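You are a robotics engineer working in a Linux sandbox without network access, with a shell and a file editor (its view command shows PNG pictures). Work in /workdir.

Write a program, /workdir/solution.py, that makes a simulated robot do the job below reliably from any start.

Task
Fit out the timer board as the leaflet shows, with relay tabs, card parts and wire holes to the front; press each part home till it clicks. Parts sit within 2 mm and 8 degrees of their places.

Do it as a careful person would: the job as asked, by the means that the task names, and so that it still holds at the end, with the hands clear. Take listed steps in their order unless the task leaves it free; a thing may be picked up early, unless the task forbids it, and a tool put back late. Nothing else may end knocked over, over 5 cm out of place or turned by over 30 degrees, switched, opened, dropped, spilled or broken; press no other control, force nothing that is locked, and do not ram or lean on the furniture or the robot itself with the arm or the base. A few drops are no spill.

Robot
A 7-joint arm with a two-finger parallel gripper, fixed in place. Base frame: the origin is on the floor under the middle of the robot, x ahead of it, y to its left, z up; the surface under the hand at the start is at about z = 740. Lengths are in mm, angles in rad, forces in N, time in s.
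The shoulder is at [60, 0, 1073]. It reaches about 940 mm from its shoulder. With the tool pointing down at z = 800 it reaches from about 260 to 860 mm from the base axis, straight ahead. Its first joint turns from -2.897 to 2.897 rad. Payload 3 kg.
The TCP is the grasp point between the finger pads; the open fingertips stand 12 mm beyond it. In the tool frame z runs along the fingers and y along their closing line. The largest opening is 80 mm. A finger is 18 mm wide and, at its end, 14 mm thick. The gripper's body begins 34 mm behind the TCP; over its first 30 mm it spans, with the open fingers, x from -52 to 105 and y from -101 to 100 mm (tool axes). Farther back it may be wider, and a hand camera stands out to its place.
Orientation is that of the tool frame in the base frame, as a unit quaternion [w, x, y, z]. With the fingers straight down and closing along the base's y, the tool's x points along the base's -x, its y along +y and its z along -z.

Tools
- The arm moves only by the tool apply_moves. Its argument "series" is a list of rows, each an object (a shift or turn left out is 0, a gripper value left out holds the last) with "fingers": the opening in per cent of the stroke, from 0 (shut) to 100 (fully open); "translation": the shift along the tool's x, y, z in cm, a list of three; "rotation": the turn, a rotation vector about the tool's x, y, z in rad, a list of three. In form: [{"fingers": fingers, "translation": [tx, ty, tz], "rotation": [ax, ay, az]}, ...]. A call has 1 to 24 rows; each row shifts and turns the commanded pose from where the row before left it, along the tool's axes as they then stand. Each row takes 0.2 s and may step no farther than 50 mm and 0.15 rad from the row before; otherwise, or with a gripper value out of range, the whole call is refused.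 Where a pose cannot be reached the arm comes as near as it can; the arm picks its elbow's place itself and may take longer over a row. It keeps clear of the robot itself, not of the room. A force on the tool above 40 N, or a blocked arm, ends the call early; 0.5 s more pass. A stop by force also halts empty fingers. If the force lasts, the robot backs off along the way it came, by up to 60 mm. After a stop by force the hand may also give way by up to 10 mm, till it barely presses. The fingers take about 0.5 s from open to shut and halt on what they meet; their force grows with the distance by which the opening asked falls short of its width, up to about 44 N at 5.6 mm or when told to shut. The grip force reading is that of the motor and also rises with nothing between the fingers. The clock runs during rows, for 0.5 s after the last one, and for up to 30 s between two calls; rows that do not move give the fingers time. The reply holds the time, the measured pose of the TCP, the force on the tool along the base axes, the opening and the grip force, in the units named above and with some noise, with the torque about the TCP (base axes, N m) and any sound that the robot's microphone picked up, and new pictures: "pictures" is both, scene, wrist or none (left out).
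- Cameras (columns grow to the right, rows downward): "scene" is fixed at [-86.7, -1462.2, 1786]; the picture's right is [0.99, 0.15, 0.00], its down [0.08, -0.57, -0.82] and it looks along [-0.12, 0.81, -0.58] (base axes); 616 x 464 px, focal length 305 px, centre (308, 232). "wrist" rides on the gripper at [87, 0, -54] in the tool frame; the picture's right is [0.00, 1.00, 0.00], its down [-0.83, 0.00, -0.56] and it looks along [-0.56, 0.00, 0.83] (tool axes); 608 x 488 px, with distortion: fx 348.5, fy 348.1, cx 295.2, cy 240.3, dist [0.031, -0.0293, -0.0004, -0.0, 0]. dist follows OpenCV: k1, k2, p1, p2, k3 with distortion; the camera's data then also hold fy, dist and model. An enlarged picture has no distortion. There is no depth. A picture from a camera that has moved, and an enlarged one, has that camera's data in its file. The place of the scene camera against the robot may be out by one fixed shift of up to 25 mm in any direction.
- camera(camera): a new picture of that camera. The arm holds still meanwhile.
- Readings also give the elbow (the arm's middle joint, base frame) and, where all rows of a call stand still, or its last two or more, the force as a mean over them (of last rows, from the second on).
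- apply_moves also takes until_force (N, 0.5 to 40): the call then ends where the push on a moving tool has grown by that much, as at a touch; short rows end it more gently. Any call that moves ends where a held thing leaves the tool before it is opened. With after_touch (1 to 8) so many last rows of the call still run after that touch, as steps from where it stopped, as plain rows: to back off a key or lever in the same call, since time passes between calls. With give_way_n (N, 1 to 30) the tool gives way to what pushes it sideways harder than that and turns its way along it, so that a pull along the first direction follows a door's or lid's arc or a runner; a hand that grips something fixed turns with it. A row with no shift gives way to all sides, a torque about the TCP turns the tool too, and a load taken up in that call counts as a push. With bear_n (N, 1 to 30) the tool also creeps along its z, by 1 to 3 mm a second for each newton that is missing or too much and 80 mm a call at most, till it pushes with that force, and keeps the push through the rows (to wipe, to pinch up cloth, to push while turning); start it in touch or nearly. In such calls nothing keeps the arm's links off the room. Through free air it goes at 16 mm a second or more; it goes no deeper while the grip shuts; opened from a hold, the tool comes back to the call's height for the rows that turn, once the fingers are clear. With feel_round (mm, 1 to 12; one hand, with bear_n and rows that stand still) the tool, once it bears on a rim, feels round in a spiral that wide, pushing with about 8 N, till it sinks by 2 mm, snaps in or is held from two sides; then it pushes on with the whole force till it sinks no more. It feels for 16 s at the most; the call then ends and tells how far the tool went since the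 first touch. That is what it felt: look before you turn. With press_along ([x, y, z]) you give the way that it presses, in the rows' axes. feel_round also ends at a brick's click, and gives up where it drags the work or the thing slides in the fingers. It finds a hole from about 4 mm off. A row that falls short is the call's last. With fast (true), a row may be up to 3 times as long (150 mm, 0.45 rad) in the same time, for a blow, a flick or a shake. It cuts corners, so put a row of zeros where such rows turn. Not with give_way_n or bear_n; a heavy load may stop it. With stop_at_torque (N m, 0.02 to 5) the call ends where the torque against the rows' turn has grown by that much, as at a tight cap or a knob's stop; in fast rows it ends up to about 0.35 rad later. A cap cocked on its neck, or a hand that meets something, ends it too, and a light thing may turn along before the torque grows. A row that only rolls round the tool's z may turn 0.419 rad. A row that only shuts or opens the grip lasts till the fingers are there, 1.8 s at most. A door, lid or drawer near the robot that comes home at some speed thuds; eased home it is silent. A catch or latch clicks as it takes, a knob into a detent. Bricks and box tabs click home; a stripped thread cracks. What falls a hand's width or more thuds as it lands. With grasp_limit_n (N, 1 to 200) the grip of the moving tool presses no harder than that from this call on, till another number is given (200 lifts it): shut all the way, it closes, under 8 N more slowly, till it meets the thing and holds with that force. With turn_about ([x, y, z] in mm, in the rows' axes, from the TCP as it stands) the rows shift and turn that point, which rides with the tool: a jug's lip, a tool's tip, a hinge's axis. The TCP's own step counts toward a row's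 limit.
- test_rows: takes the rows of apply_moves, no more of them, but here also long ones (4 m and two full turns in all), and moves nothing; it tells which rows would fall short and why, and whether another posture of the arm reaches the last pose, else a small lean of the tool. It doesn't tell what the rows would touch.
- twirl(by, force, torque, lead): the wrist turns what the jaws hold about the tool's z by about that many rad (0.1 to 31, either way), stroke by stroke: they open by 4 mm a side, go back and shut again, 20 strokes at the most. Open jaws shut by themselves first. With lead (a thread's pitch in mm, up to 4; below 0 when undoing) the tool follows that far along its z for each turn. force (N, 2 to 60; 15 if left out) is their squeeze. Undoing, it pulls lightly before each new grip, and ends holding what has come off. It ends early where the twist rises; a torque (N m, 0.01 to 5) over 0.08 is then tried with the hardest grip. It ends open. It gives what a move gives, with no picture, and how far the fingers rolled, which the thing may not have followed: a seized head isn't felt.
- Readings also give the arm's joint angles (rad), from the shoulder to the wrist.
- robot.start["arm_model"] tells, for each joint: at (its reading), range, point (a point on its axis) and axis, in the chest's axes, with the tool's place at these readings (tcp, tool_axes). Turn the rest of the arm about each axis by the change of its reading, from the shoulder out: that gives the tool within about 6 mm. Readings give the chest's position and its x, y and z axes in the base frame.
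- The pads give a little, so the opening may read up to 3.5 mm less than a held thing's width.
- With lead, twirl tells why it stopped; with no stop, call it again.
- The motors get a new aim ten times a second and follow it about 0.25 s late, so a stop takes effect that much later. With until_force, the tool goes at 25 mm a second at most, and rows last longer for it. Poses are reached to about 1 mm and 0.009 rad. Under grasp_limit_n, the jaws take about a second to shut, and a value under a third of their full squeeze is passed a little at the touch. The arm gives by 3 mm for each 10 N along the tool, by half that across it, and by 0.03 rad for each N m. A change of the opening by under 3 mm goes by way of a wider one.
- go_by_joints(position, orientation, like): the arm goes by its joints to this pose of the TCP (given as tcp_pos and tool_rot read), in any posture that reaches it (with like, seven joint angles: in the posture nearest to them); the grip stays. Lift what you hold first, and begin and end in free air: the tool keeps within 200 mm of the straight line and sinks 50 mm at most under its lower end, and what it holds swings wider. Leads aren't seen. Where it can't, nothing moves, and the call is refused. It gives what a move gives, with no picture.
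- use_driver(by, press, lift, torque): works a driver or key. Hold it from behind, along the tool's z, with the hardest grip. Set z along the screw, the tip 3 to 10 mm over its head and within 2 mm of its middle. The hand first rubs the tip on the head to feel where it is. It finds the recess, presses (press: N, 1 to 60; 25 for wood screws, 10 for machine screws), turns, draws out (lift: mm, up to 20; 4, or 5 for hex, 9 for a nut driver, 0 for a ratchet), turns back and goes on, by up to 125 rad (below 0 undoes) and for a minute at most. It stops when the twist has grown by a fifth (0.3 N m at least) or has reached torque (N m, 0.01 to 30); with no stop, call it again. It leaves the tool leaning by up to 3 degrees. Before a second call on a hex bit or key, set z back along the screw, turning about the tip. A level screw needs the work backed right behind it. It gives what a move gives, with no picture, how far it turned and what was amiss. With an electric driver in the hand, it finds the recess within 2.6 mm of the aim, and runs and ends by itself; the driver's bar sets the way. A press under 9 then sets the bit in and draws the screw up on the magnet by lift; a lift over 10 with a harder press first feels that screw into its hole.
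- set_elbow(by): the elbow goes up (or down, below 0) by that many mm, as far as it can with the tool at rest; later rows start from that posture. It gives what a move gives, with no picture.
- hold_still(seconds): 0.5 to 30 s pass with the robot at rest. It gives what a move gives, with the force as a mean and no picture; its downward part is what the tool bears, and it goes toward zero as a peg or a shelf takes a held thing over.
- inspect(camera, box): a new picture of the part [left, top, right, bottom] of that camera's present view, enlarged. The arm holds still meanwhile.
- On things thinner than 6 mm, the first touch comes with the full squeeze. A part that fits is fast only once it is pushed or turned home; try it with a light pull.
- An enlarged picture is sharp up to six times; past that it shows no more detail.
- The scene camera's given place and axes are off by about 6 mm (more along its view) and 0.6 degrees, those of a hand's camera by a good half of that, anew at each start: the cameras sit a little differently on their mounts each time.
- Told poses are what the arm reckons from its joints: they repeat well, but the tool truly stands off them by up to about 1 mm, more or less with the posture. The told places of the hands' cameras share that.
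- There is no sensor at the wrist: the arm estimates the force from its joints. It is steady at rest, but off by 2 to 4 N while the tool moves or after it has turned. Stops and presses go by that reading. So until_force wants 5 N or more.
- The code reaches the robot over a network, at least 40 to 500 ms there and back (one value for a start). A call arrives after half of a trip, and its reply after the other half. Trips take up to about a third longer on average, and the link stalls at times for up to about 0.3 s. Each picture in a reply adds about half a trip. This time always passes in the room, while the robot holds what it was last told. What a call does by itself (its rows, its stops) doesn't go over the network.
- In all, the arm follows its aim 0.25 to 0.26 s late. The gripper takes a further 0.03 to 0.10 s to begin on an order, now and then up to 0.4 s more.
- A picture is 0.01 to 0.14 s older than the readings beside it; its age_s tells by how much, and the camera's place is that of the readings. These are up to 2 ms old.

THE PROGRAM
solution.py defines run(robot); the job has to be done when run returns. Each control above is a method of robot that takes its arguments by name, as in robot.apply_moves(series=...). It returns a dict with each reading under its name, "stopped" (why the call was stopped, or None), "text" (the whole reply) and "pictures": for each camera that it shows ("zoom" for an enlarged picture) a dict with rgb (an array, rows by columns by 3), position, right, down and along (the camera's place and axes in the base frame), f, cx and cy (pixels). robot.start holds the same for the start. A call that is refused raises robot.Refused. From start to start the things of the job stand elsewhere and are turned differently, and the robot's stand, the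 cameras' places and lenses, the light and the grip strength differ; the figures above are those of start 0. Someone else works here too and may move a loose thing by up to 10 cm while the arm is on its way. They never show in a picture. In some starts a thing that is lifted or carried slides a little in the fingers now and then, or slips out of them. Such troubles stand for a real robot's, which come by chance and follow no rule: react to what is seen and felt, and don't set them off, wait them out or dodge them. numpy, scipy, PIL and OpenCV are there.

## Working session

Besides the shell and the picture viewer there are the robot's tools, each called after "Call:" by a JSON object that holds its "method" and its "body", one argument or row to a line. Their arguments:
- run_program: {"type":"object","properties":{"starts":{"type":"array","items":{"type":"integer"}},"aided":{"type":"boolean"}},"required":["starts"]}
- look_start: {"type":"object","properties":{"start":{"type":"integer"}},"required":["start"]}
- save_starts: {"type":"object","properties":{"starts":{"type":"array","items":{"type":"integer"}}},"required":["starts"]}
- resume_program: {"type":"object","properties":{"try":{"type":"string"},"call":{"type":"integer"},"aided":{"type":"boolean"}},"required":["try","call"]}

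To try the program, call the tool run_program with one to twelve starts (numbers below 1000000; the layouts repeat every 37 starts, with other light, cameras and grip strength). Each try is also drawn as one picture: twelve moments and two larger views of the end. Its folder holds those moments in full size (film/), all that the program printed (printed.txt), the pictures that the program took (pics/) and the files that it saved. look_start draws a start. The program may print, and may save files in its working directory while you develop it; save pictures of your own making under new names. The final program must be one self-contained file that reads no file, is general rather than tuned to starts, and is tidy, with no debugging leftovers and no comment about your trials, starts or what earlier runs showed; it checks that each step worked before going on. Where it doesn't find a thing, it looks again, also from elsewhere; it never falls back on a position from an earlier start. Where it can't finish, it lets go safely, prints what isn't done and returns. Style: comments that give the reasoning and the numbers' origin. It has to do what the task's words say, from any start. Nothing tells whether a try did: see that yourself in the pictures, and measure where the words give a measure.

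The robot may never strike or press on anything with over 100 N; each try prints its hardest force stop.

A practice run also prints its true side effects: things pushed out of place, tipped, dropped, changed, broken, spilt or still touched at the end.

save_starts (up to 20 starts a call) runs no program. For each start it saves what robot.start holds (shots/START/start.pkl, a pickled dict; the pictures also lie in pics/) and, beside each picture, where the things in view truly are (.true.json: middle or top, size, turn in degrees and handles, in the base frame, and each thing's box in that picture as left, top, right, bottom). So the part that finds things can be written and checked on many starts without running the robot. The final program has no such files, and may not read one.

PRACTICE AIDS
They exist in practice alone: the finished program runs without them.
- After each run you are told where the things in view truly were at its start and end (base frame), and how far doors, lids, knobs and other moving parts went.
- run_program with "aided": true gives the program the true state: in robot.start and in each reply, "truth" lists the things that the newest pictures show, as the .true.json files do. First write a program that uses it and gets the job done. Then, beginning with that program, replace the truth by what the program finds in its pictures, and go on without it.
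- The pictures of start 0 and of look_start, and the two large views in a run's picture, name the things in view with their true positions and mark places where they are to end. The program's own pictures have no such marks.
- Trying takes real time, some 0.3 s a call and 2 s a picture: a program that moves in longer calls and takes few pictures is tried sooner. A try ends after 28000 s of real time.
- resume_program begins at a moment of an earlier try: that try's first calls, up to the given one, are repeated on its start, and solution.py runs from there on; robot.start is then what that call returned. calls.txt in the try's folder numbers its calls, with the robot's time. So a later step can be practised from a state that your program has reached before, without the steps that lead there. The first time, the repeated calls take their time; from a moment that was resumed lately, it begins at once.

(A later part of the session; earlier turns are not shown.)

Call:
{"method": "run_program", "body": {
  "starts": [1,8,13,26],
  "aided": false
}}

```text
start 1: the program ran to its end; ended at 1943 s after 995 calls; force stops 0; side effects: none; picture: runs/026_start1/film.png
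truly, at the start (base frame, mm): finned heat sink middle [530.0, 273.0, 753.0], turned -130.0 degrees; orange push pin middle [570.0, 451.0, 760.0], turned 73.0 degrees; orange push pin middle [393.0, 414.0, 751.0], turned 47.0 degrees; red display card middle [364.0, 626.0, 770.0], turned -45.0 degrees; purple logic card middle [400.0, 662.0, 770.0], turned -45.0 degrees; cartridge fuse middle [735.0, 336.0, 756.0], turned -45.0 degrees; cartridge fuse middle [708.0, 309.0, 756.0], turned -45.0 degrees; blue relay middle [298.0, 491.0, 761.0], turned 68.0 degrees; yellow relay middle [378.0, 464.0, 761.0], turned -119.0 degrees; blue relay middle [503.0, 361.0, 761.0], turned -84.0 degrees; short terminal block middle [407.0, 352.0, 751.0], turned 35.0 degrees; medium terminal block middle [596.0, 309.0, 751.0], turned 95.0 degrees; long terminal block middle [691.0, 420.0, 751.0], turned -136.0 degrees
truly, at the end (base frame, mm): finned heat sink middle [615.0, 445.0, 781.0], turned 135.0 degrees; orange push pin middle [593.0, 466.0, 773.0], turned -172.0 degrees; orange push pin middle [636.0, 424.0, 773.0], turned -76.0 degrees; red display card middle [518.0, 555.0, 785.0], turned -45.0 degrees; purple logic card middle [567.0, 508.0, 785.0], turned -45.0 degrees; cartridge fuse middle [549.0, 380.0, 769.0], turned -45.0 degrees; cartridge fuse middle [575.0, 405.0, 769.0], turned -45.0 degrees; blue relay middle [527.0, 473.0, 781.0], turned -45.0 degrees; yellow relay middle [500.0, 500.0, 781.0], turned -45.0 degrees; blue relay middle [473.0, 527.0, 781.0], turned -45.0 degrees; short terminal block middle [433.0, 490.0, 772.0], turned -45.0 degrees; medium terminal block middle [459.0, 465.0, 772.0], turned -45.0 degrees; long terminal block middle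 [491.0, 432.0, 772.0], turned -45.0 degrees; leaflet middle [695.0, 641.0, 873.0], turned -45.0 degrees; red trackball ball middle [699.0, 155.0, 764.0], turned 30.0 degrees; small white dish middle [699.0, 155.0, 750.0], turned 30.0 degrees
push pin: it has slipped in the fingers
push pin: the arm stopped on its way (stopped in row 13: the held thing left the tool; the commanded pose is now the measured one)
push pin: it met something as it was set down
push pin: it met something as it was set down
push pin: the arm stopped on its way (stopped in row 7: the held thing left the tool; the commanded pose is now the measured one)
push pin: it met something as it was set down
red display card: it has slipped in the fingers
fuse: it has slipped in the fingers
fuse: as it is held now, the hand would be in the way
fuse: it has slipped in the fingers
short terminal block: the arm stopped on its way (stopped in row 16: the held thing left the tool; the commanded pose is now the measured one)
medium terminal block: it has slipped in the fingers
long terminal block: it has slipped in the fingers
All parts are fitted.

start 8: the program ran to its end; ended at 3403 s after 1407 calls; force stops 2, the hardest at 43 N; side effects: tm plug0 on the floor; picture: runs/026_start8/film.png
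truly, at the start (base frame, mm): finned heat sink middle [527.0, -301.0, 753.0], turned 22.0 degrees; orange push pin middle [624.0, -96.0, 760.0], turned -114.0 degrees; orange push pin middle [536.0, -141.0, 751.0], turned -113.0 degrees; red display card middle [650.0, 85.0, 770.0], turned -90.0 degrees; purple logic card middle [701.0, 85.0, 770.0], turned -90.0 degrees; cartridge fuse middle [707.0, -382.0, 756.0], turned -90.0 degrees; cartridge fuse middle [669.0, -382.0, 756.0], turned -90.0 degrees; blue relay middle [523.0, 5.0, 761.0], turned 105.0 degrees; yellow relay middle [540.0, -182.0, 761.0], turned -41.0 degrees; blue relay middle [555.0, -45.0, 761.0], turned -5.0 degrees; short terminal block middle [778.0, -355.0, 751.0], turned -23.0 degrees
truly, at the end (base frame, mm): finned heat sink middle [699.0, -220.0, 781.0], turned -90.0 degrees; orange push pin middle [699.0, -190.0, 773.0], turned 161.0 degrees; orange push pin middle [699.0, -250.0, 773.0], turned -59.0 degrees; red display card middle [709.0, -74.0, 785.0], turned -90.0 degrees; purple logic card middle [710.0, -142.0, 785.0], turned -90.0 degrees; cartridge fuse middle [630.0, -225.0, 765.0], turned 90.0 degrees; cartridge fuse middle [643.0, -220.0, 769.0], turned 90.0 degrees; blue relay middle [657.0, -138.0, 781.0], turned -90.0 degrees; yellow relay middle [657.0, -100.0, 781.0], turned -90.0 degrees; blue relay middle [657.0, -62.0, 781.0], turned -90.0 degrees; medium terminal block middle [812.0, -500.0, 752.0], turned 25.0 degrees; long terminal block middle [603.0, -142.0, 772.0], turned -90.0 degrees; leaflet middle [877.0, -94.0, 873.0], turned -92.0 degrees; red trackball ball middle [553.0, -503.0, 764.0], turned -11.0 degrees
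push pin: it has slipped in the fingers
purple logic card: it has slipped in the fingers
fuse: it has slipped in the fingers
fuse: no click, -5.1 mm short
fuse: no click, -4.3 mm short
fuse: it doesn't click home
fuse: as it is held now, the hand would be in the way
fuse: it has slipped in the fingers
fuse: the hand met something on its way down
fuse: the hand met something on its way down
fuse: the hand met something on its way down
fuse: the hand met something on its way down
fuse: the hand met something on its way down
fuse: the hand met something on its way down
fuse: the hand met something on its way down
fuse: the hand met something on its way down
GAVE UP the fuse couldn't be found, taken or pressed home
short terminal block: it has slipped in the fingers
short terminal block: the arm stopped on its way (stopped in row 9: the held thing left the tool; the commanded pose is now the measured one)
GAVE UP the short terminal block couldn't be found, taken or pressed home
medium terminal block: it isn't where it was
GAVE UP the medium terminal block couldn't be found, taken or pressed home
long terminal block: it has slipped in the fingers
All parts are fitted.

start 13: the program ran to its end; ended at 4092 s after 1645 calls; force stops 1, the hardest at 40 N; side effects: none; picture: runs/026_start13/film.png
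truly, at the start (base frame, mm): finned heat sink middle [586.0, 211.0, 753.0], turned -57.0 degrees; red display card middle [470.0, 520.0, 770.0], turned -45.0 degrees; purple logic card middle [507.0, 556.0, 770.0], turned -45.0 degrees; cartridge fuse middle [841.0, 230.0, 756.0], turned -45.0 degrees; cartridge fuse middle [814.0, 203.0, 756.0], turned -45.0 degrees; blue relay middle [500.0, 372.0, 761.0], turned 50.0 degrees; yellow relay middle [514.0, 241.0, 761.0], turned 48.0 degrees; blue relay middle [459.0, 326.0, 761.0], turned -76.0 degrees; short terminal block middle [691.0, 69.0, 751.0], turned 105.0 degrees; medium terminal block middle [810.0, 344.0, 751.0], turned -125.0 degrees; long terminal block middle [837.0, 304.0, 751.0], turned 113.0 degrees
truly, at the end (base frame, mm): finned heat sink middle [721.0, 339.0, 781.0], turned 135.0 degrees; orange push pin middle [699.0, 360.0, 773.0], turned 33.0 degrees; orange push pin middle [742.0, 318.0, 773.0], turned -150.0 degrees; red display card middle [624.0, 449.0, 785.0], turned -45.0 degrees; purple logic card middle [318.0, 520.0, 742.0], turned -135.0 degrees; cartridge fuse middle [841.0, 230.0, 756.0], turned -45.0 degrees; cartridge fuse middle [668.0, 296.0, 765.0], turned -180.0 degrees; blue relay middle [579.0, 421.0, 781.0], turned -45.0 degrees; yellow relay middle [606.0, 394.0, 781.0], turned -46.0 degrees; blue relay middle [633.0, 367.0, 781.0], turned -45.0 degrees; short terminal block middle [540.0, 384.0, 772.0], turned -45.0 degrees; medium terminal block middle [565.0, 358.0, 772.0], turned -45.0 degrees; long terminal block middle [598.0, 326.0, 772.0], turned -45.0 degrees; leaflet middle [824.0, 517.0, 873.0], turned -45.0 degrees; small white dish middle [856.0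, 85.0, 750.0], turned 27.0 degrees
purple logic card: it has slipped in the fingers
purple logic card: the fingers didn't close on it squarely
purple logic card: it didn't come up with the hand
purple logic card: the fingers didn't close on it squarely
GAVE UP the purple logic card couldn't be found, taken or pressed home
fuse: it has slipped in the fingers
fuse: the hand met something on its way down
fuse: the fingers didn't close on it squarely
GAVE UP the fuse couldn't be found, taken or pressed home
GAVE UP the fuse couldn't be found, taken or pressed home
yellow relay: it has slipped in the fingers
blue relay: it has slipped in the fingers
short terminal block: it has slipped in the fingers
medium terminal block: it has slipped in the fingers
long terminal block: it has slipped in the fingers
All parts are fitted.

start 26: the program ran to its end; ended at 2043 s after 1002 calls; force stops 0; side effects: none; picture: runs/026_start26/film.png
truly, at the start (base frame, mm): finned heat sink middle [563.0, 505.0, 753.0], turned 135.0 degrees; red display card middle [294.0, 626.0, 770.0], turned -45.0 degrees; purple logic card middle [330.0, 662.0, 770.0], turned -45.0 degrees; cartridge fuse middle [664.0, 336.0, 756.0], turned -45.0 degrees; cartridge fuse middle [637.0, 309.0, 756.0], turned -45.0 degrees; blue relay middle [239.0, 481.0, 761.0], turned 81.0 degrees; yellow relay middle [405.0, 291.0, 761.0], turned -105.0 degrees; blue relay middle [303.0, 456.0, 761.0], turned -103.0 degrees; short terminal block middle [352.0, 383.0, 751.0], turned 63.0 degrees; medium terminal block middle [395.0, 355.0, 751.0], turned 79.0 degrees; long terminal block middle [519.0, 210.0, 751.0], turned -126.0 degrees; red trackball ball middle [650.0, 148.0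, 764.0], turned 43.0 degrees; small white dish middle [650.0, 148.0, 750.0], turned 43.0 degrees
truly, at the end (base frame, mm): finned heat sink middle [544.0, 445.0, 781.0], turned 135.0 degrees; orange push pin middle [565.0, 424.0, 773.0], turned -27.0 degrees; orange push pin middle [522.0, 466.0, 773.0], turned -2.0 degrees; red display card middle [447.0, 555.0, 785.0], turned -45.0 degrees; purple logic card middle [496.0, 507.0, 785.0], turned -45.0 degrees; cartridge fuse middle [485.0, 376.0, 771.0], turned 106.0 degrees; cartridge fuse middle [486.0, 403.0, 765.0], turned -19.0 degrees; blue relay middle [456.0, 473.0, 781.0], turned -45.0 degrees; yellow relay middle [429.0, 500.0, 781.0], turned -44.0 degrees; blue relay middle [402.0, 527.0, 781.0], turned -45.0 degrees; short terminal block middle [363.0, 490.0, 772.0], turned -45.0 degrees; medium terminal block middle [388.0, 465.0, 772.0], turned -45.0 degrees; long terminal block middle [421.0, 432.0, 772.0], turned -45.0 degrees; leaflet middle [633.0, 633.0, 873.0], turned -45.0 degrees
fuse: it has slipped in the fingers
fuse: it has slipped in the fingers
fuse: no click, 8.9 mm short
fuse: as it is held now, the hand would be in the way
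fuse: no click, 11.1 mm short
fuse: no click, 9.0 mm short
fuse: it doesn't click home
fuse: no click, 10.2 mm short
fuse: no click, 10.5 mm short
fuse: it doesn't click home
fuse: no click, 8.6 mm short
fuse: no click, 8.9 mm short
fuse: it doesn't click home
fuse: no click, 8.7 mm short
fuse: no click, 12.6 mm short
fuse: it doesn't click home
fuse: as it is held now, the hand would be in the way
fuse: no click, 11.2 mm short
fuse: no click, 10.2 mm short
fuse: it doesn't click home
fuse: it has slipped in the fingers
GAVE UP the fuse couldn't be found, taken or pressed home
yellow relay: it has slipped in the fingers
blue relay: it has slipped in the fingers
short terminal block: it has slipped in the fingers
medium terminal block: it has slipped in the fingers
medium terminal block: the arm stopped on its way (out of reach)
long terminal block: it has slipped in the fingers
All parts are fitted.
```

```bash
cd /workdir; grep -h "!! \[" runs/026_*/trace.txt | sed -E 's/ +/ /g' | cut -c1-110; for s in 1 8 13 26; do echo == $s; sed -E 's/ +/ /g; s/terminal block/blk/' runs/026_start$s/trace.txt | grep -v "picked\|in hand\|HOME\|empty seat\|!! \[\|slipped in" | awk '/DROPPED (fuse|.*blk|purple)/{n=99} n>0&&/MOVE/{print substr($0,1,75); n=0} n>0&&!/NOTHING/{print substr($0,1,110)}' ; done
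```

```text
[572] !! [572] examine fuse [0.49, 0.35, 0.33] fuse [ 70.5 -14.6 26.6] yaw -0 tilt 10
[653] !! [653] examine fuse [0.4, 0.44, 0.36] NOTHING at [ 70. -50. 28.4]
[779] !! [779] examine lime [0.13, 0.11, 0.14] NOTHING at [-90. -54. 31.7]
[856] !! [856] examine lime [0.12, 0.13, 0.11] NOTHING at [-54. -54. 31.7]
[926] !! [926] examine lime [0.07, 0.09, 0.12] NOTHING at [ -8. -54. 31.7]
[803] !! [803] examine fuse [0.41, 0.31, 0.31] NOTHING at [ 70. -14. 28.4]
[1002] !! [1002] examine fuse [0.29] NOTHING at [ 70. -50. 28.4]
[1315] !! [1315] examine lime [0.1, 0.2, 0.18] NOTHING at [-90. -54. 31.7]
[1397] !! [1397] examine lime [0.11, 0.09, 0.07] NOTHING at [-54. -54. 31.7]
[1557] !! [1557] examine lime [0.09, 0.09, 0.12] NOTHING at [ -8. -54. 31.7]
[191] !! [191] examine fuse [0.36, 0.38, 0.32] NOTHING at [ 70. -14. 28.4]
[248] !! [248] examine fuse [0.42, 0.36, 0.31] NOTHING at [ 70. -50. 28.4]
[785] !! [785] examine lime [0.1, 0.08, 0.1] NOTHING at [-90. -54. 31.7]
[853] !! [853] examine lime [0.0, 0.08, 0.08] NOTHING at [-54. -54. 31.7]
[948] !! [948] examine lime [0.0, 0.07, 0.08] NOTHING at [ -8. -54. 31.7]
[379] !! [379] examine fuse [0.47, 0.4, 0.4] fuse [ 68.8 -14.2 26.1] yaw 0 tilt 6
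[484] !! [484] examine fuse [0.32, 0.36, 0.34] NOTHING at [ 70. -50. 28.4]
[699] !! [699] examine lime [0.12, 0.13, 0.1] NOTHING at [-90. -54. 31.7]
[1051] !! [1051] examine lime [0.13, 0.09, 0.11] NOTHING at [-54. -54. 31.7]
[1309] !! [1309] examine lime [0.12, 0.07, 0.13] NOTHING at [ -8. -54. 31.7]
== 1
[594] DROPPED fuse off [10.8 1.2 0. ] h 34 
[603] examine fuse [0.75] fuse [ 71.2 -12.6 23.8] yaw 2 tilt 20
[603] MOVE fuse own 1.3 to [232. 11.5 21.2] yaw -180 tilt 180 w 9.8 [-5.8 0
[671] DROPPED fuse off [0. 0. 0.] h 14 
[680] examine fuse [0.93] fuse [ 68.6 -49.6 29.7] yaw -0 tilt 0
[680] MOVE fuse own 0.4 final w 9.8 [ 0. 0. 14.7] pick h -0 lean 0 put h 0 
[877] DROPPED medium blk off [0. 0. 0.] h 16 
[896] examine lime [0.71] medium blk [-53.9 -53.9 21.5] yaw 0 tilt 1
[896] MOVE medium blk own 0.4 final w 13 [ 0. 0. 25.] pick h -180 lean 1 pu
[947] DROPPED long blk off [0. 0. 0.] h 17 
[973] examine lime [0.68] long blk [ -7.6 -54.1 21.9] yaw 0 tilt 1
[973] MOVE long blk own 0.4 final w 13 [ 0. 0. 25.] pick h 0 lean 1 put h 0
== 8
[312] DROPPED purple logic card off [ -2.5 -11.4 0. ] h 24 
[321] examine purple [0.8] purple logic card [-10.7 47.4 21.9] yaw 0 tilt 77
[321] MOVE purple logic card own 2.3 to [-235. -3.5 5.4] yaw 0 tilt 0 w 56 
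[402] DROPPED fuse off [ 7.8 -1.2 0. ] h 24 
[411] examine fuse [0.7] fuse [ 69.5 -14.9 26.3] yaw -2 tilt 9
[411] MOVE fuse own 0.8 final w 9.8 [ 3.1 0. 15.5] pick h -2 lean 21 put h 
[508] DROPPED fuse off [4.8 8. 0. ] h 33 
[517] examine fuse [0.62] fuse [ 69.6 -13.7 24.4] yaw -0 tilt 0
[517] MOVE fuse own 0.0 final w 9.8 [ 0. 0. 11.2] pick h 180 lean 0 put h -
[718] DROPPED short blk off [-19.2 3.4 0. ] h 26 
[729] examine lime [0.76] short blk [-176.7 -46.2 23. ] yaw 177 tilt 180
[755] MOVE short blk own 1.1 to [-345.5 -45. 16.6] yaw 180 tilt 116 w 13 [-
[1326] DROPPED long blk off [ 13.4 -15.4 0. ] h 27 
[1335] examine lime [0.74] long blk [ 10.7 -69.1 20.5] yaw -0 tilt 0
[1385] MOVE long blk own 0.1 final w 13 [ 0. 0. 23.5] pick h -0 lean 0 put 
== 13
[195] DROPPED purple logic card off [-0.9 -4.9 0. ] h 23 
[204] examine purple [0.8] purple logic card [-19.3 142. 1.6] yaw 2 tilt 91
[217] MOVE purple logic card own 2.3 to [-310. -25. 3.2] yaw -90 tilt 90 w 
[829] DROPPED fuse off [-11. 4.1 0. ] h 34 
[838] examine fuse [0.81] fuse [ 62.8 -25.3 20.6] yaw -142 tilt 0
[845] examine fuse [0.8] fuse [ 63. -25.2 20.4] yaw -142 tilt 0
[871] examine fuse [0.99] fuse [232.1 50.2 12.5] yaw -180 tilt 2
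[883] examine fuse [0.55, 0.47, 0.48] fuse [ 66.2 -25.7 25. ] yaw -144 tilt 4
[890] examine fuse [0.41, 0.64] fuse [ 77.5 -72.2 6.7] yaw 179 tilt 5
[890] MOVE fuse own 3.0 ROUGH to [ 65.3 -129.8 1.3] yaw -144 tilt 4 w 30 [-
[1339] DROPPED short blk off [-16.7 7.6 0. ] h 28 
[1349] examine lime [0.65] short blk [-106.2 -46.1 20.8] yaw -0 tilt 0
[1363] MOVE short blk own 0.4 final w 13 [ 0. 0. 25.] pick h 180 lean 0 put
[1419] DROPPED medium blk off [-0.6 9.1 0. ] h 24 
[1469] examine lime [0.45, 0.47, 0.47] medium blk [-53.8 -23.4 27.1] yaw -1 tilt 92
[1469] MOVE medium blk own 0.6 to [-338.3 -25. 6.5] yaw -90 tilt 90 w 22.86
[1585] DROPPED long blk off [ -5.4 -17.6 0. ] h 33 
[1594] examine lime [0.67] long blk [-12.6 -71.5 20.2] yaw -0 tilt 0
[1624] MOVE long blk own 0.1 final w 13 [ 0. 0. 23.5] pick h -0 lean 0 put 
== 26
[212] DROPPED fuse off [0. 0. 0.] h 20 
[221] examine fuse [0.93] fuse [ 69.4 -13.7 29.6] yaw -0 tilt 0
[221] MOVE fuse own 0.0 final w 9.8 [ 0. 0. 11.2] pick h 180 lean 0 put h -
[274] DROPPED fuse off [17. -4.5 0. ] h 27 
[283] examine fuse [0.64] fuse [ 69.3 -13.8 24.4] yaw -0 tilt 0
[283] MOVE fuse own 0.8 final w 9.8 [-3.1 0. 15.5] pick h 180 lean 30 put h
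[541] DROPPED fuse off [0. 0. 0.] h 19 
[555] examine fuse [0.9] fuse [ 58.9 -28.1 20.6] yaw -154 tilt 0
[564] examine fuse [0.76] fuse [ 58.5 -27.9 20.7] yaw -154 tilt 0
[571] examine fuse [0.89] fuse [ 59. -28.2 20.8] yaw -154 tilt 0
[577] examine fuse [0.79] fuse [ 58.6 -28. 20.2] yaw -154 tilt 0
[584] examine fuse [0.81] fuse [ 58.8 -27.9 20. ] yaw -154 tilt 0
[584] NO MOVE
[805] DROPPED short blk off [0. 0. 0.] h 21 
[824] examine lime [0.65] short blk [-87.5 -52.9 24.9] yaw -4 tilt 26
[824] MOVE short blk own 0.1 final w 13 [ 0. 0. 23.5] pick h 179 lean 26 pu
[872] DROPPED medium blk off [5.5 3.7 0. ] h 22 
[881] examine lime [0.63] medium blk [-100.6 -136.4 7.3] yaw -86 tilt 91
[890] MOVE medium blk own 1.9 to [-350. -145. -0.4] yaw 0 tilt 0 w 22.86 [ 
[962] DROPPED long blk off [0. 0. 0.] h 18 
[980] examine lime [0.71] long blk [ -8.1 -53.8 21.5] yaw 0 tilt 0
[980] MOVE long blk own 0.4 final w 13 [ 0. 0. 25.] pick h 0 lean 0 put h 0
```

```bash
cd /workdir && wc -l src/*.py && cat src/60_scene.py
```

```text
   200 src/10_geometry.py
   183 src/20_models.py
   303 src/30_vision.py
   210 src/40_arm.py
   108 src/50_bench.py
   428 src/60_scene.py
   399 src/70_plan.py
   305 src/80_job.py
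  2136 total


# ---------------------------------------------------------------------------------------------
# The scene: what is where, moving through it, and finding the parts in it
# ---------------------------------------------------------------------------------------------
# The six ways to rest on a face, upright first; those at every heading; and any turn at all.
ATTITUDES = [turn(np.pi / 2 * axis) for axis in (0 * X, X, -X, Y, -Y, 2 * X)]
RESTING = np.array([turn(yaw * Z) @ face for face in ATTITUDES
                    for yaw in np.radians(np.arange(0, 360, 10))])
ASKEW = Rotation.random(3000, random_state=1).as_matrix()
# Shares of a part's outline found (see `fit`): well over chance, and past all doubt.
FOUND, SURE = 0.45, 0.62


class Part:
    """A thing at a pose. `stays_free`: fitting the parts before it won't wall it in."""

    def __init__(self, kind, frame):
        self.kind, self.frame = kind, frame
        self.seated, self.stays_free = False, False

    @property
    def solids(self):
        return moved(self.kind.solids, self.frame)

    @property
    def middle(self):
        return carry(self.frame, self.kind.middle)


def look_alikes(kind):
    return [other for other in KINDS if other.hue == kind.hue] if kind.hue else [kind]


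def levelled(kind, frame):
    """Of a round part's equal poses, the one whose y axis is level."""
    if kind.round_about is None:
        return frame
    axis = frame[:3, :3] @ kind.round_about
    across = np.cross(Z, axis)
    if norm(across) < 0.05:
        return frame
    spin = swing(frame[:3, 1], across * np.sign(across @ frame[:3, 1] or 1))
    return turned_about(carry(frame, kind.middle), spin) @ frame


def refine(shots, kind, frame, spread, reaches, blockers):
    """Fit a part's pose, from a guess and how far off (three shifts, three turns) that may be."""
    centred, back = frame @ pose(kind.middle), pose(-kind.middle)
    values, share = fit(shots, kind.solids, lambda v, _: nudged(centred, v) @ back, spread,
                        reaches, blockers)
    return share, nudged(centred, values) @ back


def markings_seen(shots, kind, frame, blockers):
    """Votes for a pose: each point of a marking or dark foot that shows is for it, else against."""
    votes, solids = 0, moved(kind.solids, frame)
    for shot in shots:
        points, normals, tones = outline_points(shot, solids, shot.fingers() + blockers)
        step = 0.8 * shot.scale(frame[:3, 3])
        columns, rows = np.int32((shot.project(points) + step * normals).clip(0, shot.size - 1)).T
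        on_colour = colour_mask(shot, kind.hue)[rows, columns]
        marked = np.char.startswith(tones, "not") & on_colour | (tones == "dark")
        if marked.any():
            edges = find_edges(shot, shot.rgb, points[marked], normals[marked], tones[marked], step)
            votes += np.sum(edges[1] - 0.3)
    return votes


def triangulate(shots, pixels):
    """The point nearest to one ray of each shot."""
    rays = [shot.rays(pixel) for shot, pixel in zip(shots, pixels)]
    across = [np.eye(3) - np.outer(ray, ray) / (ray @ ray) for ray in rays]
    return np.linalg.solve(sum(across), sum(a @ shot.eye for a, shot in zip(across, shots)))


def silhouette_guesses(shots, patches, kinds, rotations, count):
    """The kinds and poses whose silhouettes reach as far as the patches do, in 16 directions."""
    centre = triangulate(shots, [patch.mean(0) for patch in patches])
    compass = np.array([(np.cos(a), np.sin(a)) for a in np.arange(16) * np.pi / 8])
    walls, heights = [], []             # planes through the eye that touch a patch
    for shot, patch in zip(shots, patches):
        reach = ((patch - shot.centre) @ compass.T).max(0) + 0.5
        normals = np.c_[compass, -reach / shot.f] @ shot.frame[:3, :3].T
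        walls.append(normals / norm(normals, axis=1, keepdims=True))
        heights.append(walls[-1] @ (shot.eye - centre))
    walls, heights, guesses = np.vstack(walls), np.concatenate(heights), []
    for kind in kinds:
        coloured = [solid for solid in kind.solids if solid.tone == kind.hue]
        corners = corners_of(coloured) - kind.middle
        gaps = heights - np.array([(walls @ rotation @ corners.T).max(1) for rotation in rotations])
        weights = np.ones_like(gaps)
        for _ in range(4):              # reweighted, as glare or a neighbour may hide one side
            shifts = np.linalg.solve(np.einsum("rw,wi,wj->rij", weights, walls, walls),
                                     ((weights * gaps) @ walls)[..., None])[..., 0]
            misses = gaps - shifts @ walls.T
            weights = 1 / (1 + misses ** 2)
        # Upright wins a tie; the ball in the dish can't show which way up the dish is.
        tipped = (10 if kind is DISH else 0.02) * (1 - rotations[:, 2, 2])
        scores = np.log1p(misses ** 2).mean(1) + tipped
        guesses += [(score, kind, pose(centre + shift, rotation) @ pose(-kind.middle))
                    for score, shift, rotation in zip(scores, shifts, rotations)]
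    chosen = []                         # the best that differ from each other by 25 degrees or so
    for _, kind, frame in sorted(guesses, key=first):
        axes = np.eye(3) if kind.round_about is None else kind.round_about
        if all(kind is not other or norm((frame - known)[:3, :3] @ axes) > 0.6
               for other, known in chosen):
            chosen.append((kind, frame))
            if len(chosen) == count:
                break
    return chosen


class Scene:
    def __init__(self, arm):
        self.arm, self.parts = arm, []
        self.held, self.in_hand = None, None    # the part in the fingers, and its pose in the tool
        self.mishaps = []                       # tool poses at which something went wrong
        self.board, self.leaflet = find_board(arm), None

    # -- what is where

    def solids(self, without=()):
        solids = moved(BOARD + FIXTURES + [BENCH], self.board)
        if self.leaflet is not None:
            solids.append(LEAFLET_STAND.moved(self.leaflet))
        for part in self.parts:
            if part is not self.held and part not in without:
                solids += part.solids
        return solids

    def obstacles(self, without=()):
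        return Obstacles(self.solids(without))

    def around(self, point, without=()):
        """What may hide something near a point."""
        return self.obstacles(without).near(point, 70).solids

    def on_bench(self, point):
        x, y, _ = carry(inv(self.board), point)
        return BENCH_LEFT - 10 < x < BENCH_RIGHT + 10 and BENCH_FRONT - 10 < y < 280

    def loose(self, kind=None):
        """The parts of the kit, or of one kind, that aren't home yet."""
        return [part for part in self.parts
                if part.kind.hold and not part.seated and kind in (None, part.kind)]

    def is_stuck(self, part):
        """Whether a part is a pin with its stem through the board itself."""
        x, y, z = carry(inv(self.board), part.frame[:3, 3])
        through = abs(x) < 117 and abs(y) < 77 and z < BOARD_TOP - 6
        return part.kind is PIN and through and part.frame[2, 2] > 0.9

    def missing(self, kind):
        wanted = sum(step[0] is kind for step in STEPS)
        return wanted > sum(part.kind is kind for part in self.parts)

    def empty_seats(self, kinds):
        """The kinds and poses of the parts that are still to be fitted."""
        seats = [(kind, self.board @ pose(seat)) for kind, seat in STEPS if kind in kinds]
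        return [(kind, frame) for kind, frame in seats
                if not any(part.seated and np.allclose(part.frame, frame) for part in self.parts)]

    # -- moving

    def travel(self, target, **options):
        """Up, across and down to a pose, as low as leaves room round the hand and its load."""
        arm, obstacles, bench = self.arm, self.obstacles(), self.board[2, 3]
        hand = HAND + finger_solids(round(max(arm.gap, options.get("opening", 0))))
        if self.held:
            hand = hand + moved(self.held.kind.solids, self.in_hand)
        corners = corners_of(hand)
        if abs(arm.reply["joint angles"][2]) > 0.55:        # the elbow has sagged to one side
            arm.take(arm.robot.set_elbow(by=200))

        def over_bench(tool):
            return carry(tool, corners)[:, 2].min() - bench

        # 55 mm passes over any loose part, also one that has been moved since it was seen.
        for floor in (55, 85, 120, 160, 210, 280):
            path = [shifted(tool, max(floor - over_bench(tool), 0) * Z)
                    for tool in [arm.aim] + arm.line(arm.aim, target, 20)]
            height = max(tool[2, 3] for tool in path[1:-1] or path) if floor > 55 else 0
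            ends = [shifted(tool, max(height - tool[2, 3], 0) * Z) for tool in (path[0], path[-1])]
            if all(obstacles.clearance(hand, tool) > 10 and over_bench(tool) > 50
                   for tool in arm.line(*ends, 20)):
                break
        # Repeating a bend makes the arm pause there, where it would otherwise cut it.
        bends = [tool for end, goal in zip(ends, (arm.aim, target)) for tool in
                 ([end, end] if end[2, 3] > goal[2, 3] + 1 else [end])]
        # A load goes at 100 mm/s, so that it doesn't fly far if it slips.
        arm.go(*bends, target, step=20 if self.held else 45, **options)

    def viewpoints(self, point, headings, pitches, distance):
        """For each heading that allows it, a pose with a free sight of a point."""
        obstacles = self.obstacles([part for part in self.parts if norm(part.middle - point) < 12])
        above = point + np.arange(4, 60, 2)[:, None] * Z
        sight = above[np.argmax(obstacles.room(above) > 1)]         # the point may lie in a socket
        for heading in headings:
            for pitch in pitches:
                tool = viewing_pose(point, heading, pitch, distance)
                joints = self.arm.posture(tool)
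                if (joints is not None and self.arm.strain(joints) < 0.6
                        and obstacles.clearance(HAND + finger_solids(OPEN), tool) > 15
                        and not obstacles.hide(carry(tool, CAMERA_ON_TOOL[:3, 3]), sight)):
                    yield heading, tool
                    break

    def look_at(self, spot, heading, pitch, distance):
        """A picture of a spot (board frame) from about a heading (0: from the front), or None."""
        headings = heading_of(self.board) + np.pi / 2 + heading + np.array([0, 0.3, -0.3])
        pitches = pitch - np.array([0, 0.25, 0.5, 0.7])
        for _, tool in self.viewpoints(carry(self.board, spot), headings, pitches, distance):
            self.travel(tool, picture=True)
            return self.arm.shot
        return None

    # -- finding things

    def get_bearings(self):
        """Find the leaflet, calibrate the camera on the board, and find what lies about."""
        shots = self.survey(0)
        measure_colour_cast(self.arm.camera, shots, self.board)
        self.leaflet = find_leaflet(shots, self.board)
        # Only views that differ in both heading and pitch tell the mount's shift from its turn.
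        views = ((-1.3, 0.35, 230), (-0.7, -0.1, 220), (0, 0.5, 210), (0, -0.3, 230),
                 (0.7, 0.1, 195), (1.5, 0.35, 230))
        close = [shot for shot in (self.look_at((0, -5, 35), *view) for view in views) if shot]
        self.board = calibrate(self.arm.camera, shots + close, self.board)
        self.leaflet = find_leaflet(shots, self.board)
        self.take_stock(shots)

    def survey(self, attempt):
        """Three pictures that cover the bench; each attempt sees it from another side."""
        sides = ((10, 0, 0.35), (-20, 1.3, 0.3), (60, 0, 0.1), (-20, -1.2, 0.3))
        y, heading, pitch = sides[attempt % len(sides)]
        shots = [self.look_at((x, y, 35), heading, pitch, 390) for x in (-270, 0, 270)]
        return [shot for shot in shots if shot]

    def known(self, shot, hue):
        """The mask of all that is known to show a colour, and of the fingers."""
        solids = [solid for part in self.parts if part.kind.hue == hue for solid in part.solids]
        if hue == "lime":
            solids += moved([box(*socket, poles * POLE + 3, 13, BOARD_TOP, RIM)
                             for poles, socket in enumerate(BLOCK_SOCKETS, 2)], self.board)
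        hidden = shot.cover(solids, int(2 + 1.5 * shot.scale(self.board[:3, 3])))
        printed = LEAFLET.moved(self.leaflet @ pose((0, 12, 10)))   # its foot is left blank
        hidden |= shot.cover(shot.fingers() + [printed], 3)
        if hue in ("orange", "yellow"):  # the board stands on brass pillars
            below, face = moved([UNDER_BOARD, BOARD[0]], self.board)
            hidden |= shot.cover([below]) & ~shot.cover([face])
        return hidden

    def take_stock(self, shots):
        """Examine all that survey pictures show and the scene doesn't hold yet."""
        tried = []
        for shot, hue in itertools.product(shots, HUE_ANGLES):
            hidden = self.known(shot, hue)
            if hue in ("lime", "yellow"):   # what the relay sockets' gold and green blur to
                hidden |= shot.cover(moved(BOARD[3:6], self.board))
            for patch in sorted(colour_patches(shot, hue, hidden), key=len, reverse=True):
                spot = shot.on_level(patch.mean(0), self.board[2, 3] + 22)
                area = len(patch) / shot.scale(spot) ** 2   # a pin, the smallest, shows 130 mm^2
                explained = self.known(shot, hue)[patch[:, 1], patch[:, 0]].mean() > 0.5
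                again = any(hue == other and norm(spot - place) < 20 for other, place in tried)
                if (area > 50 and self.on_bench(spot) and shot.inside(patch, 2).all()
                        and not explained and not again):
                    tried.append((hue, spot))
                    self.examine(spot, [kind for kind in KINDS if kind.hue == hue])
        # Having slipped on to its socket, a block or a fuse can't be told from that at a distance.
        for kind, frame in self.empty_seats([FUSE, *BLOCKS]) if self.mishaps else ():
            if any(self.missing(other) for other in look_alikes(kind)):
                self.examine(carry(frame, kind.middle), look_alikes(kind))
        for kind in (FUSE, SINK):
            for spot in self.metal_spots(shots, kind):
                if self.missing(kind) and all(norm(part.middle - spot) > 15 for part in self.parts):
                    self.examine(spot, [kind])

    def metal_spots(self, shots, kind):
        """Where to look for a part without a colour: the six oddest spots, 30 mm apart or more."""
        if kind is FUSE:                # twice over, as a look at one nest may find the other fuse
            yield from carry(self.board, np.array(FUSE_NESTS * 2) + kind.middle)
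        if not self.missing(kind):
            return
        peaks, tried = [], []
        for shot in shots:
            blur = kind.size / 7 * shot.scale(self.board[:3, 3])
            odd = cv2.GaussianBlur(self.oddness(shot), (0, 0), blur)
            tops = (odd > 0.06) & (odd == cv2.dilate(odd, np.ones((25, 25))))
            peaks += [(odd[row, column], shot.on_level((column, row), self.board[2, 3] + 15))
                      for row, column in np.argwhere(tops)]
        for _, spot in sorted(peaks, key=first, reverse=True):
            if len(tried) < 6 and all(norm(spot - other) > 30 for other in tried):
                tried.append(spot)
                yield spot

    def oddness(self, shot):
        """A picture of what nothing known explains: edges on plain faces, and grey on the board."""
        def cover(solids, grow=0):
            return shot.cover(moved(solids, self.board), grow)

        width, depth = BENCH_RIGHT - BENCH_LEFT - 16, 64 - 2 * BENCH_FRONT
        bench = box((BENCH_LEFT + BENCH_RIGHT) / 2, 40, width, depth, -1, 0)
        unlabelled = [box(x, -15.5, 90, 146, 4, 5) for x in (RACK_X, TRAY_X)]
        plain = cover([bench]) & ~cover(BASES, 5) | cover(unlabelled)
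        things = [solid for solid in BOARD[1:] + FIXTURES if solid.corners[:, 2].min() > 0]
        things = moved(things, self.board) + [LEAFLET_STAND.moved(self.leaflet)] + shot.fingers()
        things += [solid for part in self.parts for solid in part.solids]
        rgb = shot.rgb
        light = tone_of(rgb, "light")
        slope = np.hypot(cv2.Sobel(light, -1, 1, 0), cv2.Sobel(light, -1, 0, 1))
        edges = (slope / 0.25 - 0.4).clip(0, 1)     # under 0.1 it is only the camera's grain
        # Grey counts half, as glare on the board looks the same.
        grey = (tone_of(rgb, "green") < 0.06) & cover([box(0, 0, 220, 140, 19, 20)])
        return np.float32(edges * plain * ~shot.cover(things, 5)
                          + 0.5 * grey * ~shot.cover(things, 1))

    def examine(self, spot, kinds):
        """Look closely at a spot from two to four sides, and add the part there to the scene."""
        kinds = [kind for kind in kinds if kind is DISH or self.empty_seats([kind])]
        if not kinds:
            return None
        # Near its seat, a part may sit in that, or on its way in, or on the rim.
        in_seat = [(kind, shifted(frame, rise * Z)) for kind, frame in self.empty_seats(kinds)
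                   if norm(carry(frame, kind.middle) - spot) < 20 for rise in (0, 4, 8)]
        hue, best, used, shots, patches = kinds[0].hue, (0, None, None), [], [], []
        span = 50 + max(kind.size for kind in kinds) * 0.9
        now = heading_and_lean(self.arm.aim)[0]
        headings = sorted(np.arange(16) * np.pi / 8, key=lambda heading: abs(wrap(heading - now)))
        views = dict(self.viewpoints(spot, headings, (0.1, -0.2, 0.4, -0.4), 210))
        for _ in range(4):
            # Over 60 degrees from the view before, the two fix the part's depth well.
            heading = next((h for h in views if all(abs(wrap(h - old)) > 1.1 for old in used[-1:])
                            and all(abs(wrap(h - old)) > 0.5 for old in used)), None)
            if heading is None:
                break
            used.append(heading)
            self.travel(views[heading])
            shot = self.arm.zoom(spot, span)
            patch = self.nearest_patch(shot, hue, spot) if hue else None
            if hue and patch is None and not in_seat:
                if not shots and len(used) > 1:
                    break
                continue
            shots.append(shot)
            patches.append(patch)
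            if len(shots) > 1:
                seen = self.recognise(shots[-2:], patches[-2:], spot, kinds, in_seat)
                best = max(best, seen, key=first)
                if best[0] > SURE or best[0] < 0.3 and not hue:
                    break
        share, kind, frame = best
        if share < FOUND:
            return None
        part = Part(kind, levelled(kind, frame))
        if self.is_stuck(part):             # the board holds it upright, its head flat on it
            x, y, _ = carry(inv(self.board) @ frame, PIN.hold[3] * Z)
            part.frame = self.board @ pose((x, y, STUCK_FOOT))
        self.parts = [other for other in self.parts
                      if other.seated or norm(other.middle - part.middle) > 8] + [part]
        return part

    def nearest_patch(self, shot, hue, spot):
        patches = [patch for patch in colour_patches(shot, hue, self.known(shot, hue))
                   if len(patch) / shot.scale(spot) ** 2 > 35]
        return min(patches, key=lambda p: norm(p.mean(0) - shot.project(spot)), default=None)

    def recognise(self, shots, patches, spot, kinds, likely):
        """The best match to two close pictures: its share of outline found, its kind, its pose."""
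        blockers, best = self.around(spot), (0, None, None)
        supports = Obstacles(blockers)

        def match(kind, frame, spread, reaches):
            share, frame = refine(shots, kind, frame, spread, reaches, blockers)
            return share * (2 if kind is DISH else 1), kind, frame  # gloss blurs half the ball

        def judge(kind, frame):
            """The votes and the share for a pose, less what speaks against it."""
            share, _, frame = match(kind, frame, [1, 1, 1, 0.1, 0.1, 0.1], (1, 0.6, 0.4, 0.4))
            corners = carry(frame, kind.corners)
            amiss = max(supports.room(corners).min(), self.board[2, 3] - corners[:, 2].min(),
                        -supports.clearance(kind.solids[:1], frame))
            share -= 0.3 * np.clip((amiss - 2) / 3, 0, 1)           # afloat, or sunk in something
            # Upright wins a tie. The sink's other sides are so plain that chance matches much.
            share -= {FUSE: 0, SINK: 0.12}.get(kind, 0.04) * min(1 - frame[2, 2], 1)
            markings = markings_seen(shots, kind, frame, blockers) if kind.hue else 0
            return 50 * share + markings, share, frame

        for rotations in (RESTING, ASKEW):
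            guesses = list(likely) if rotations is RESTING else []
            if kinds[0].hue is None:
                guesses += self.outline_guesses(shots, spot, kinds[0], rotations is ASKEW)
            elif all(patch is not None for patch in patches):
                guesses += silhouette_guesses(shots, patches, kinds, rotations, 8)
            rough = [match(kind, frame, [2, 2, 2, 0.15, 0.15, 0.15], (2.5, 1.2, 0.6))
                     for kind, frame in guesses]
            for _, kind, frame in sorted(rough, key=first, reverse=True)[:3]:
                # Flipped, a part has the same outline: its markings tell which way round it is.
                ways = [judge(kind, frame @ flip) for flip in kind.flips]
                (votes, share, frame), *others = sorted(ways, key=first, reverse=True)
                if others and votes < others[0][0] + 8 and frame[2, 2] > 0.5:
                    share = min(share, FOUND + 0.1 * share)         # undecided: look again
                best = max(best, (share, kind, frame), key=first)
            if best[0] > SURE:
                break
        return best

    def outline_guesses(self, shots, spot, kind, askew):
        """Poses that match a metal part's outlines, at the heights that it may rest on."""
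        guesses, others = [], [solid for part in self.parts for solid in part.solids]
        area = turned_piece([(-10, kind.size + 25), (10, kind.size + 25)]).moved(pose(spot))
        masks = [~shot.cover(shot.fingers() + others, 4) & shot.cover([area]) for shot in shots]
        # The second pass takes in the board's levels, and a sink on its side or on its fins.
        ways = [(0, level) for level in ((15, 20, 25, 30) if askew else (0, 5, 10))]
        ways += itertools.product((1, 5), (0, 5, 22, 30) if askew and kind is SINK else ())
        for number, level in ways:
            rest = pose(rotation=ATTITUDES[number]) @ pose(-kind.middle)
            rest[2, 3] -= carry(rest, kind.corners)[:, 2].min()
            floor = pose((*spot[:2], self.board[2, 3] + level))
            grid = grid_around(floor, kind.size + 40, kind.size + 40, 0.8)
            _, place = match_outlines(shots, masks, flat_outlines(moved(kind.solids, rest)), grid,
                                      np.radians(np.arange(0, 360 if number == 1 else 180, 4)))
            guesses.append((kind, place @ rest))
            # A tilted sink can pass for a level one, with each fin taken for the next.
            if kind is SINK and number == 0:
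                guesses += [(kind, place @ rest @ turned_about(height * Z, tilt * axis))
                            for height, axis in ((0, X), (26, X), (13, Y)) for tilt in (-0.2, 0.2)]
        return guesses
```

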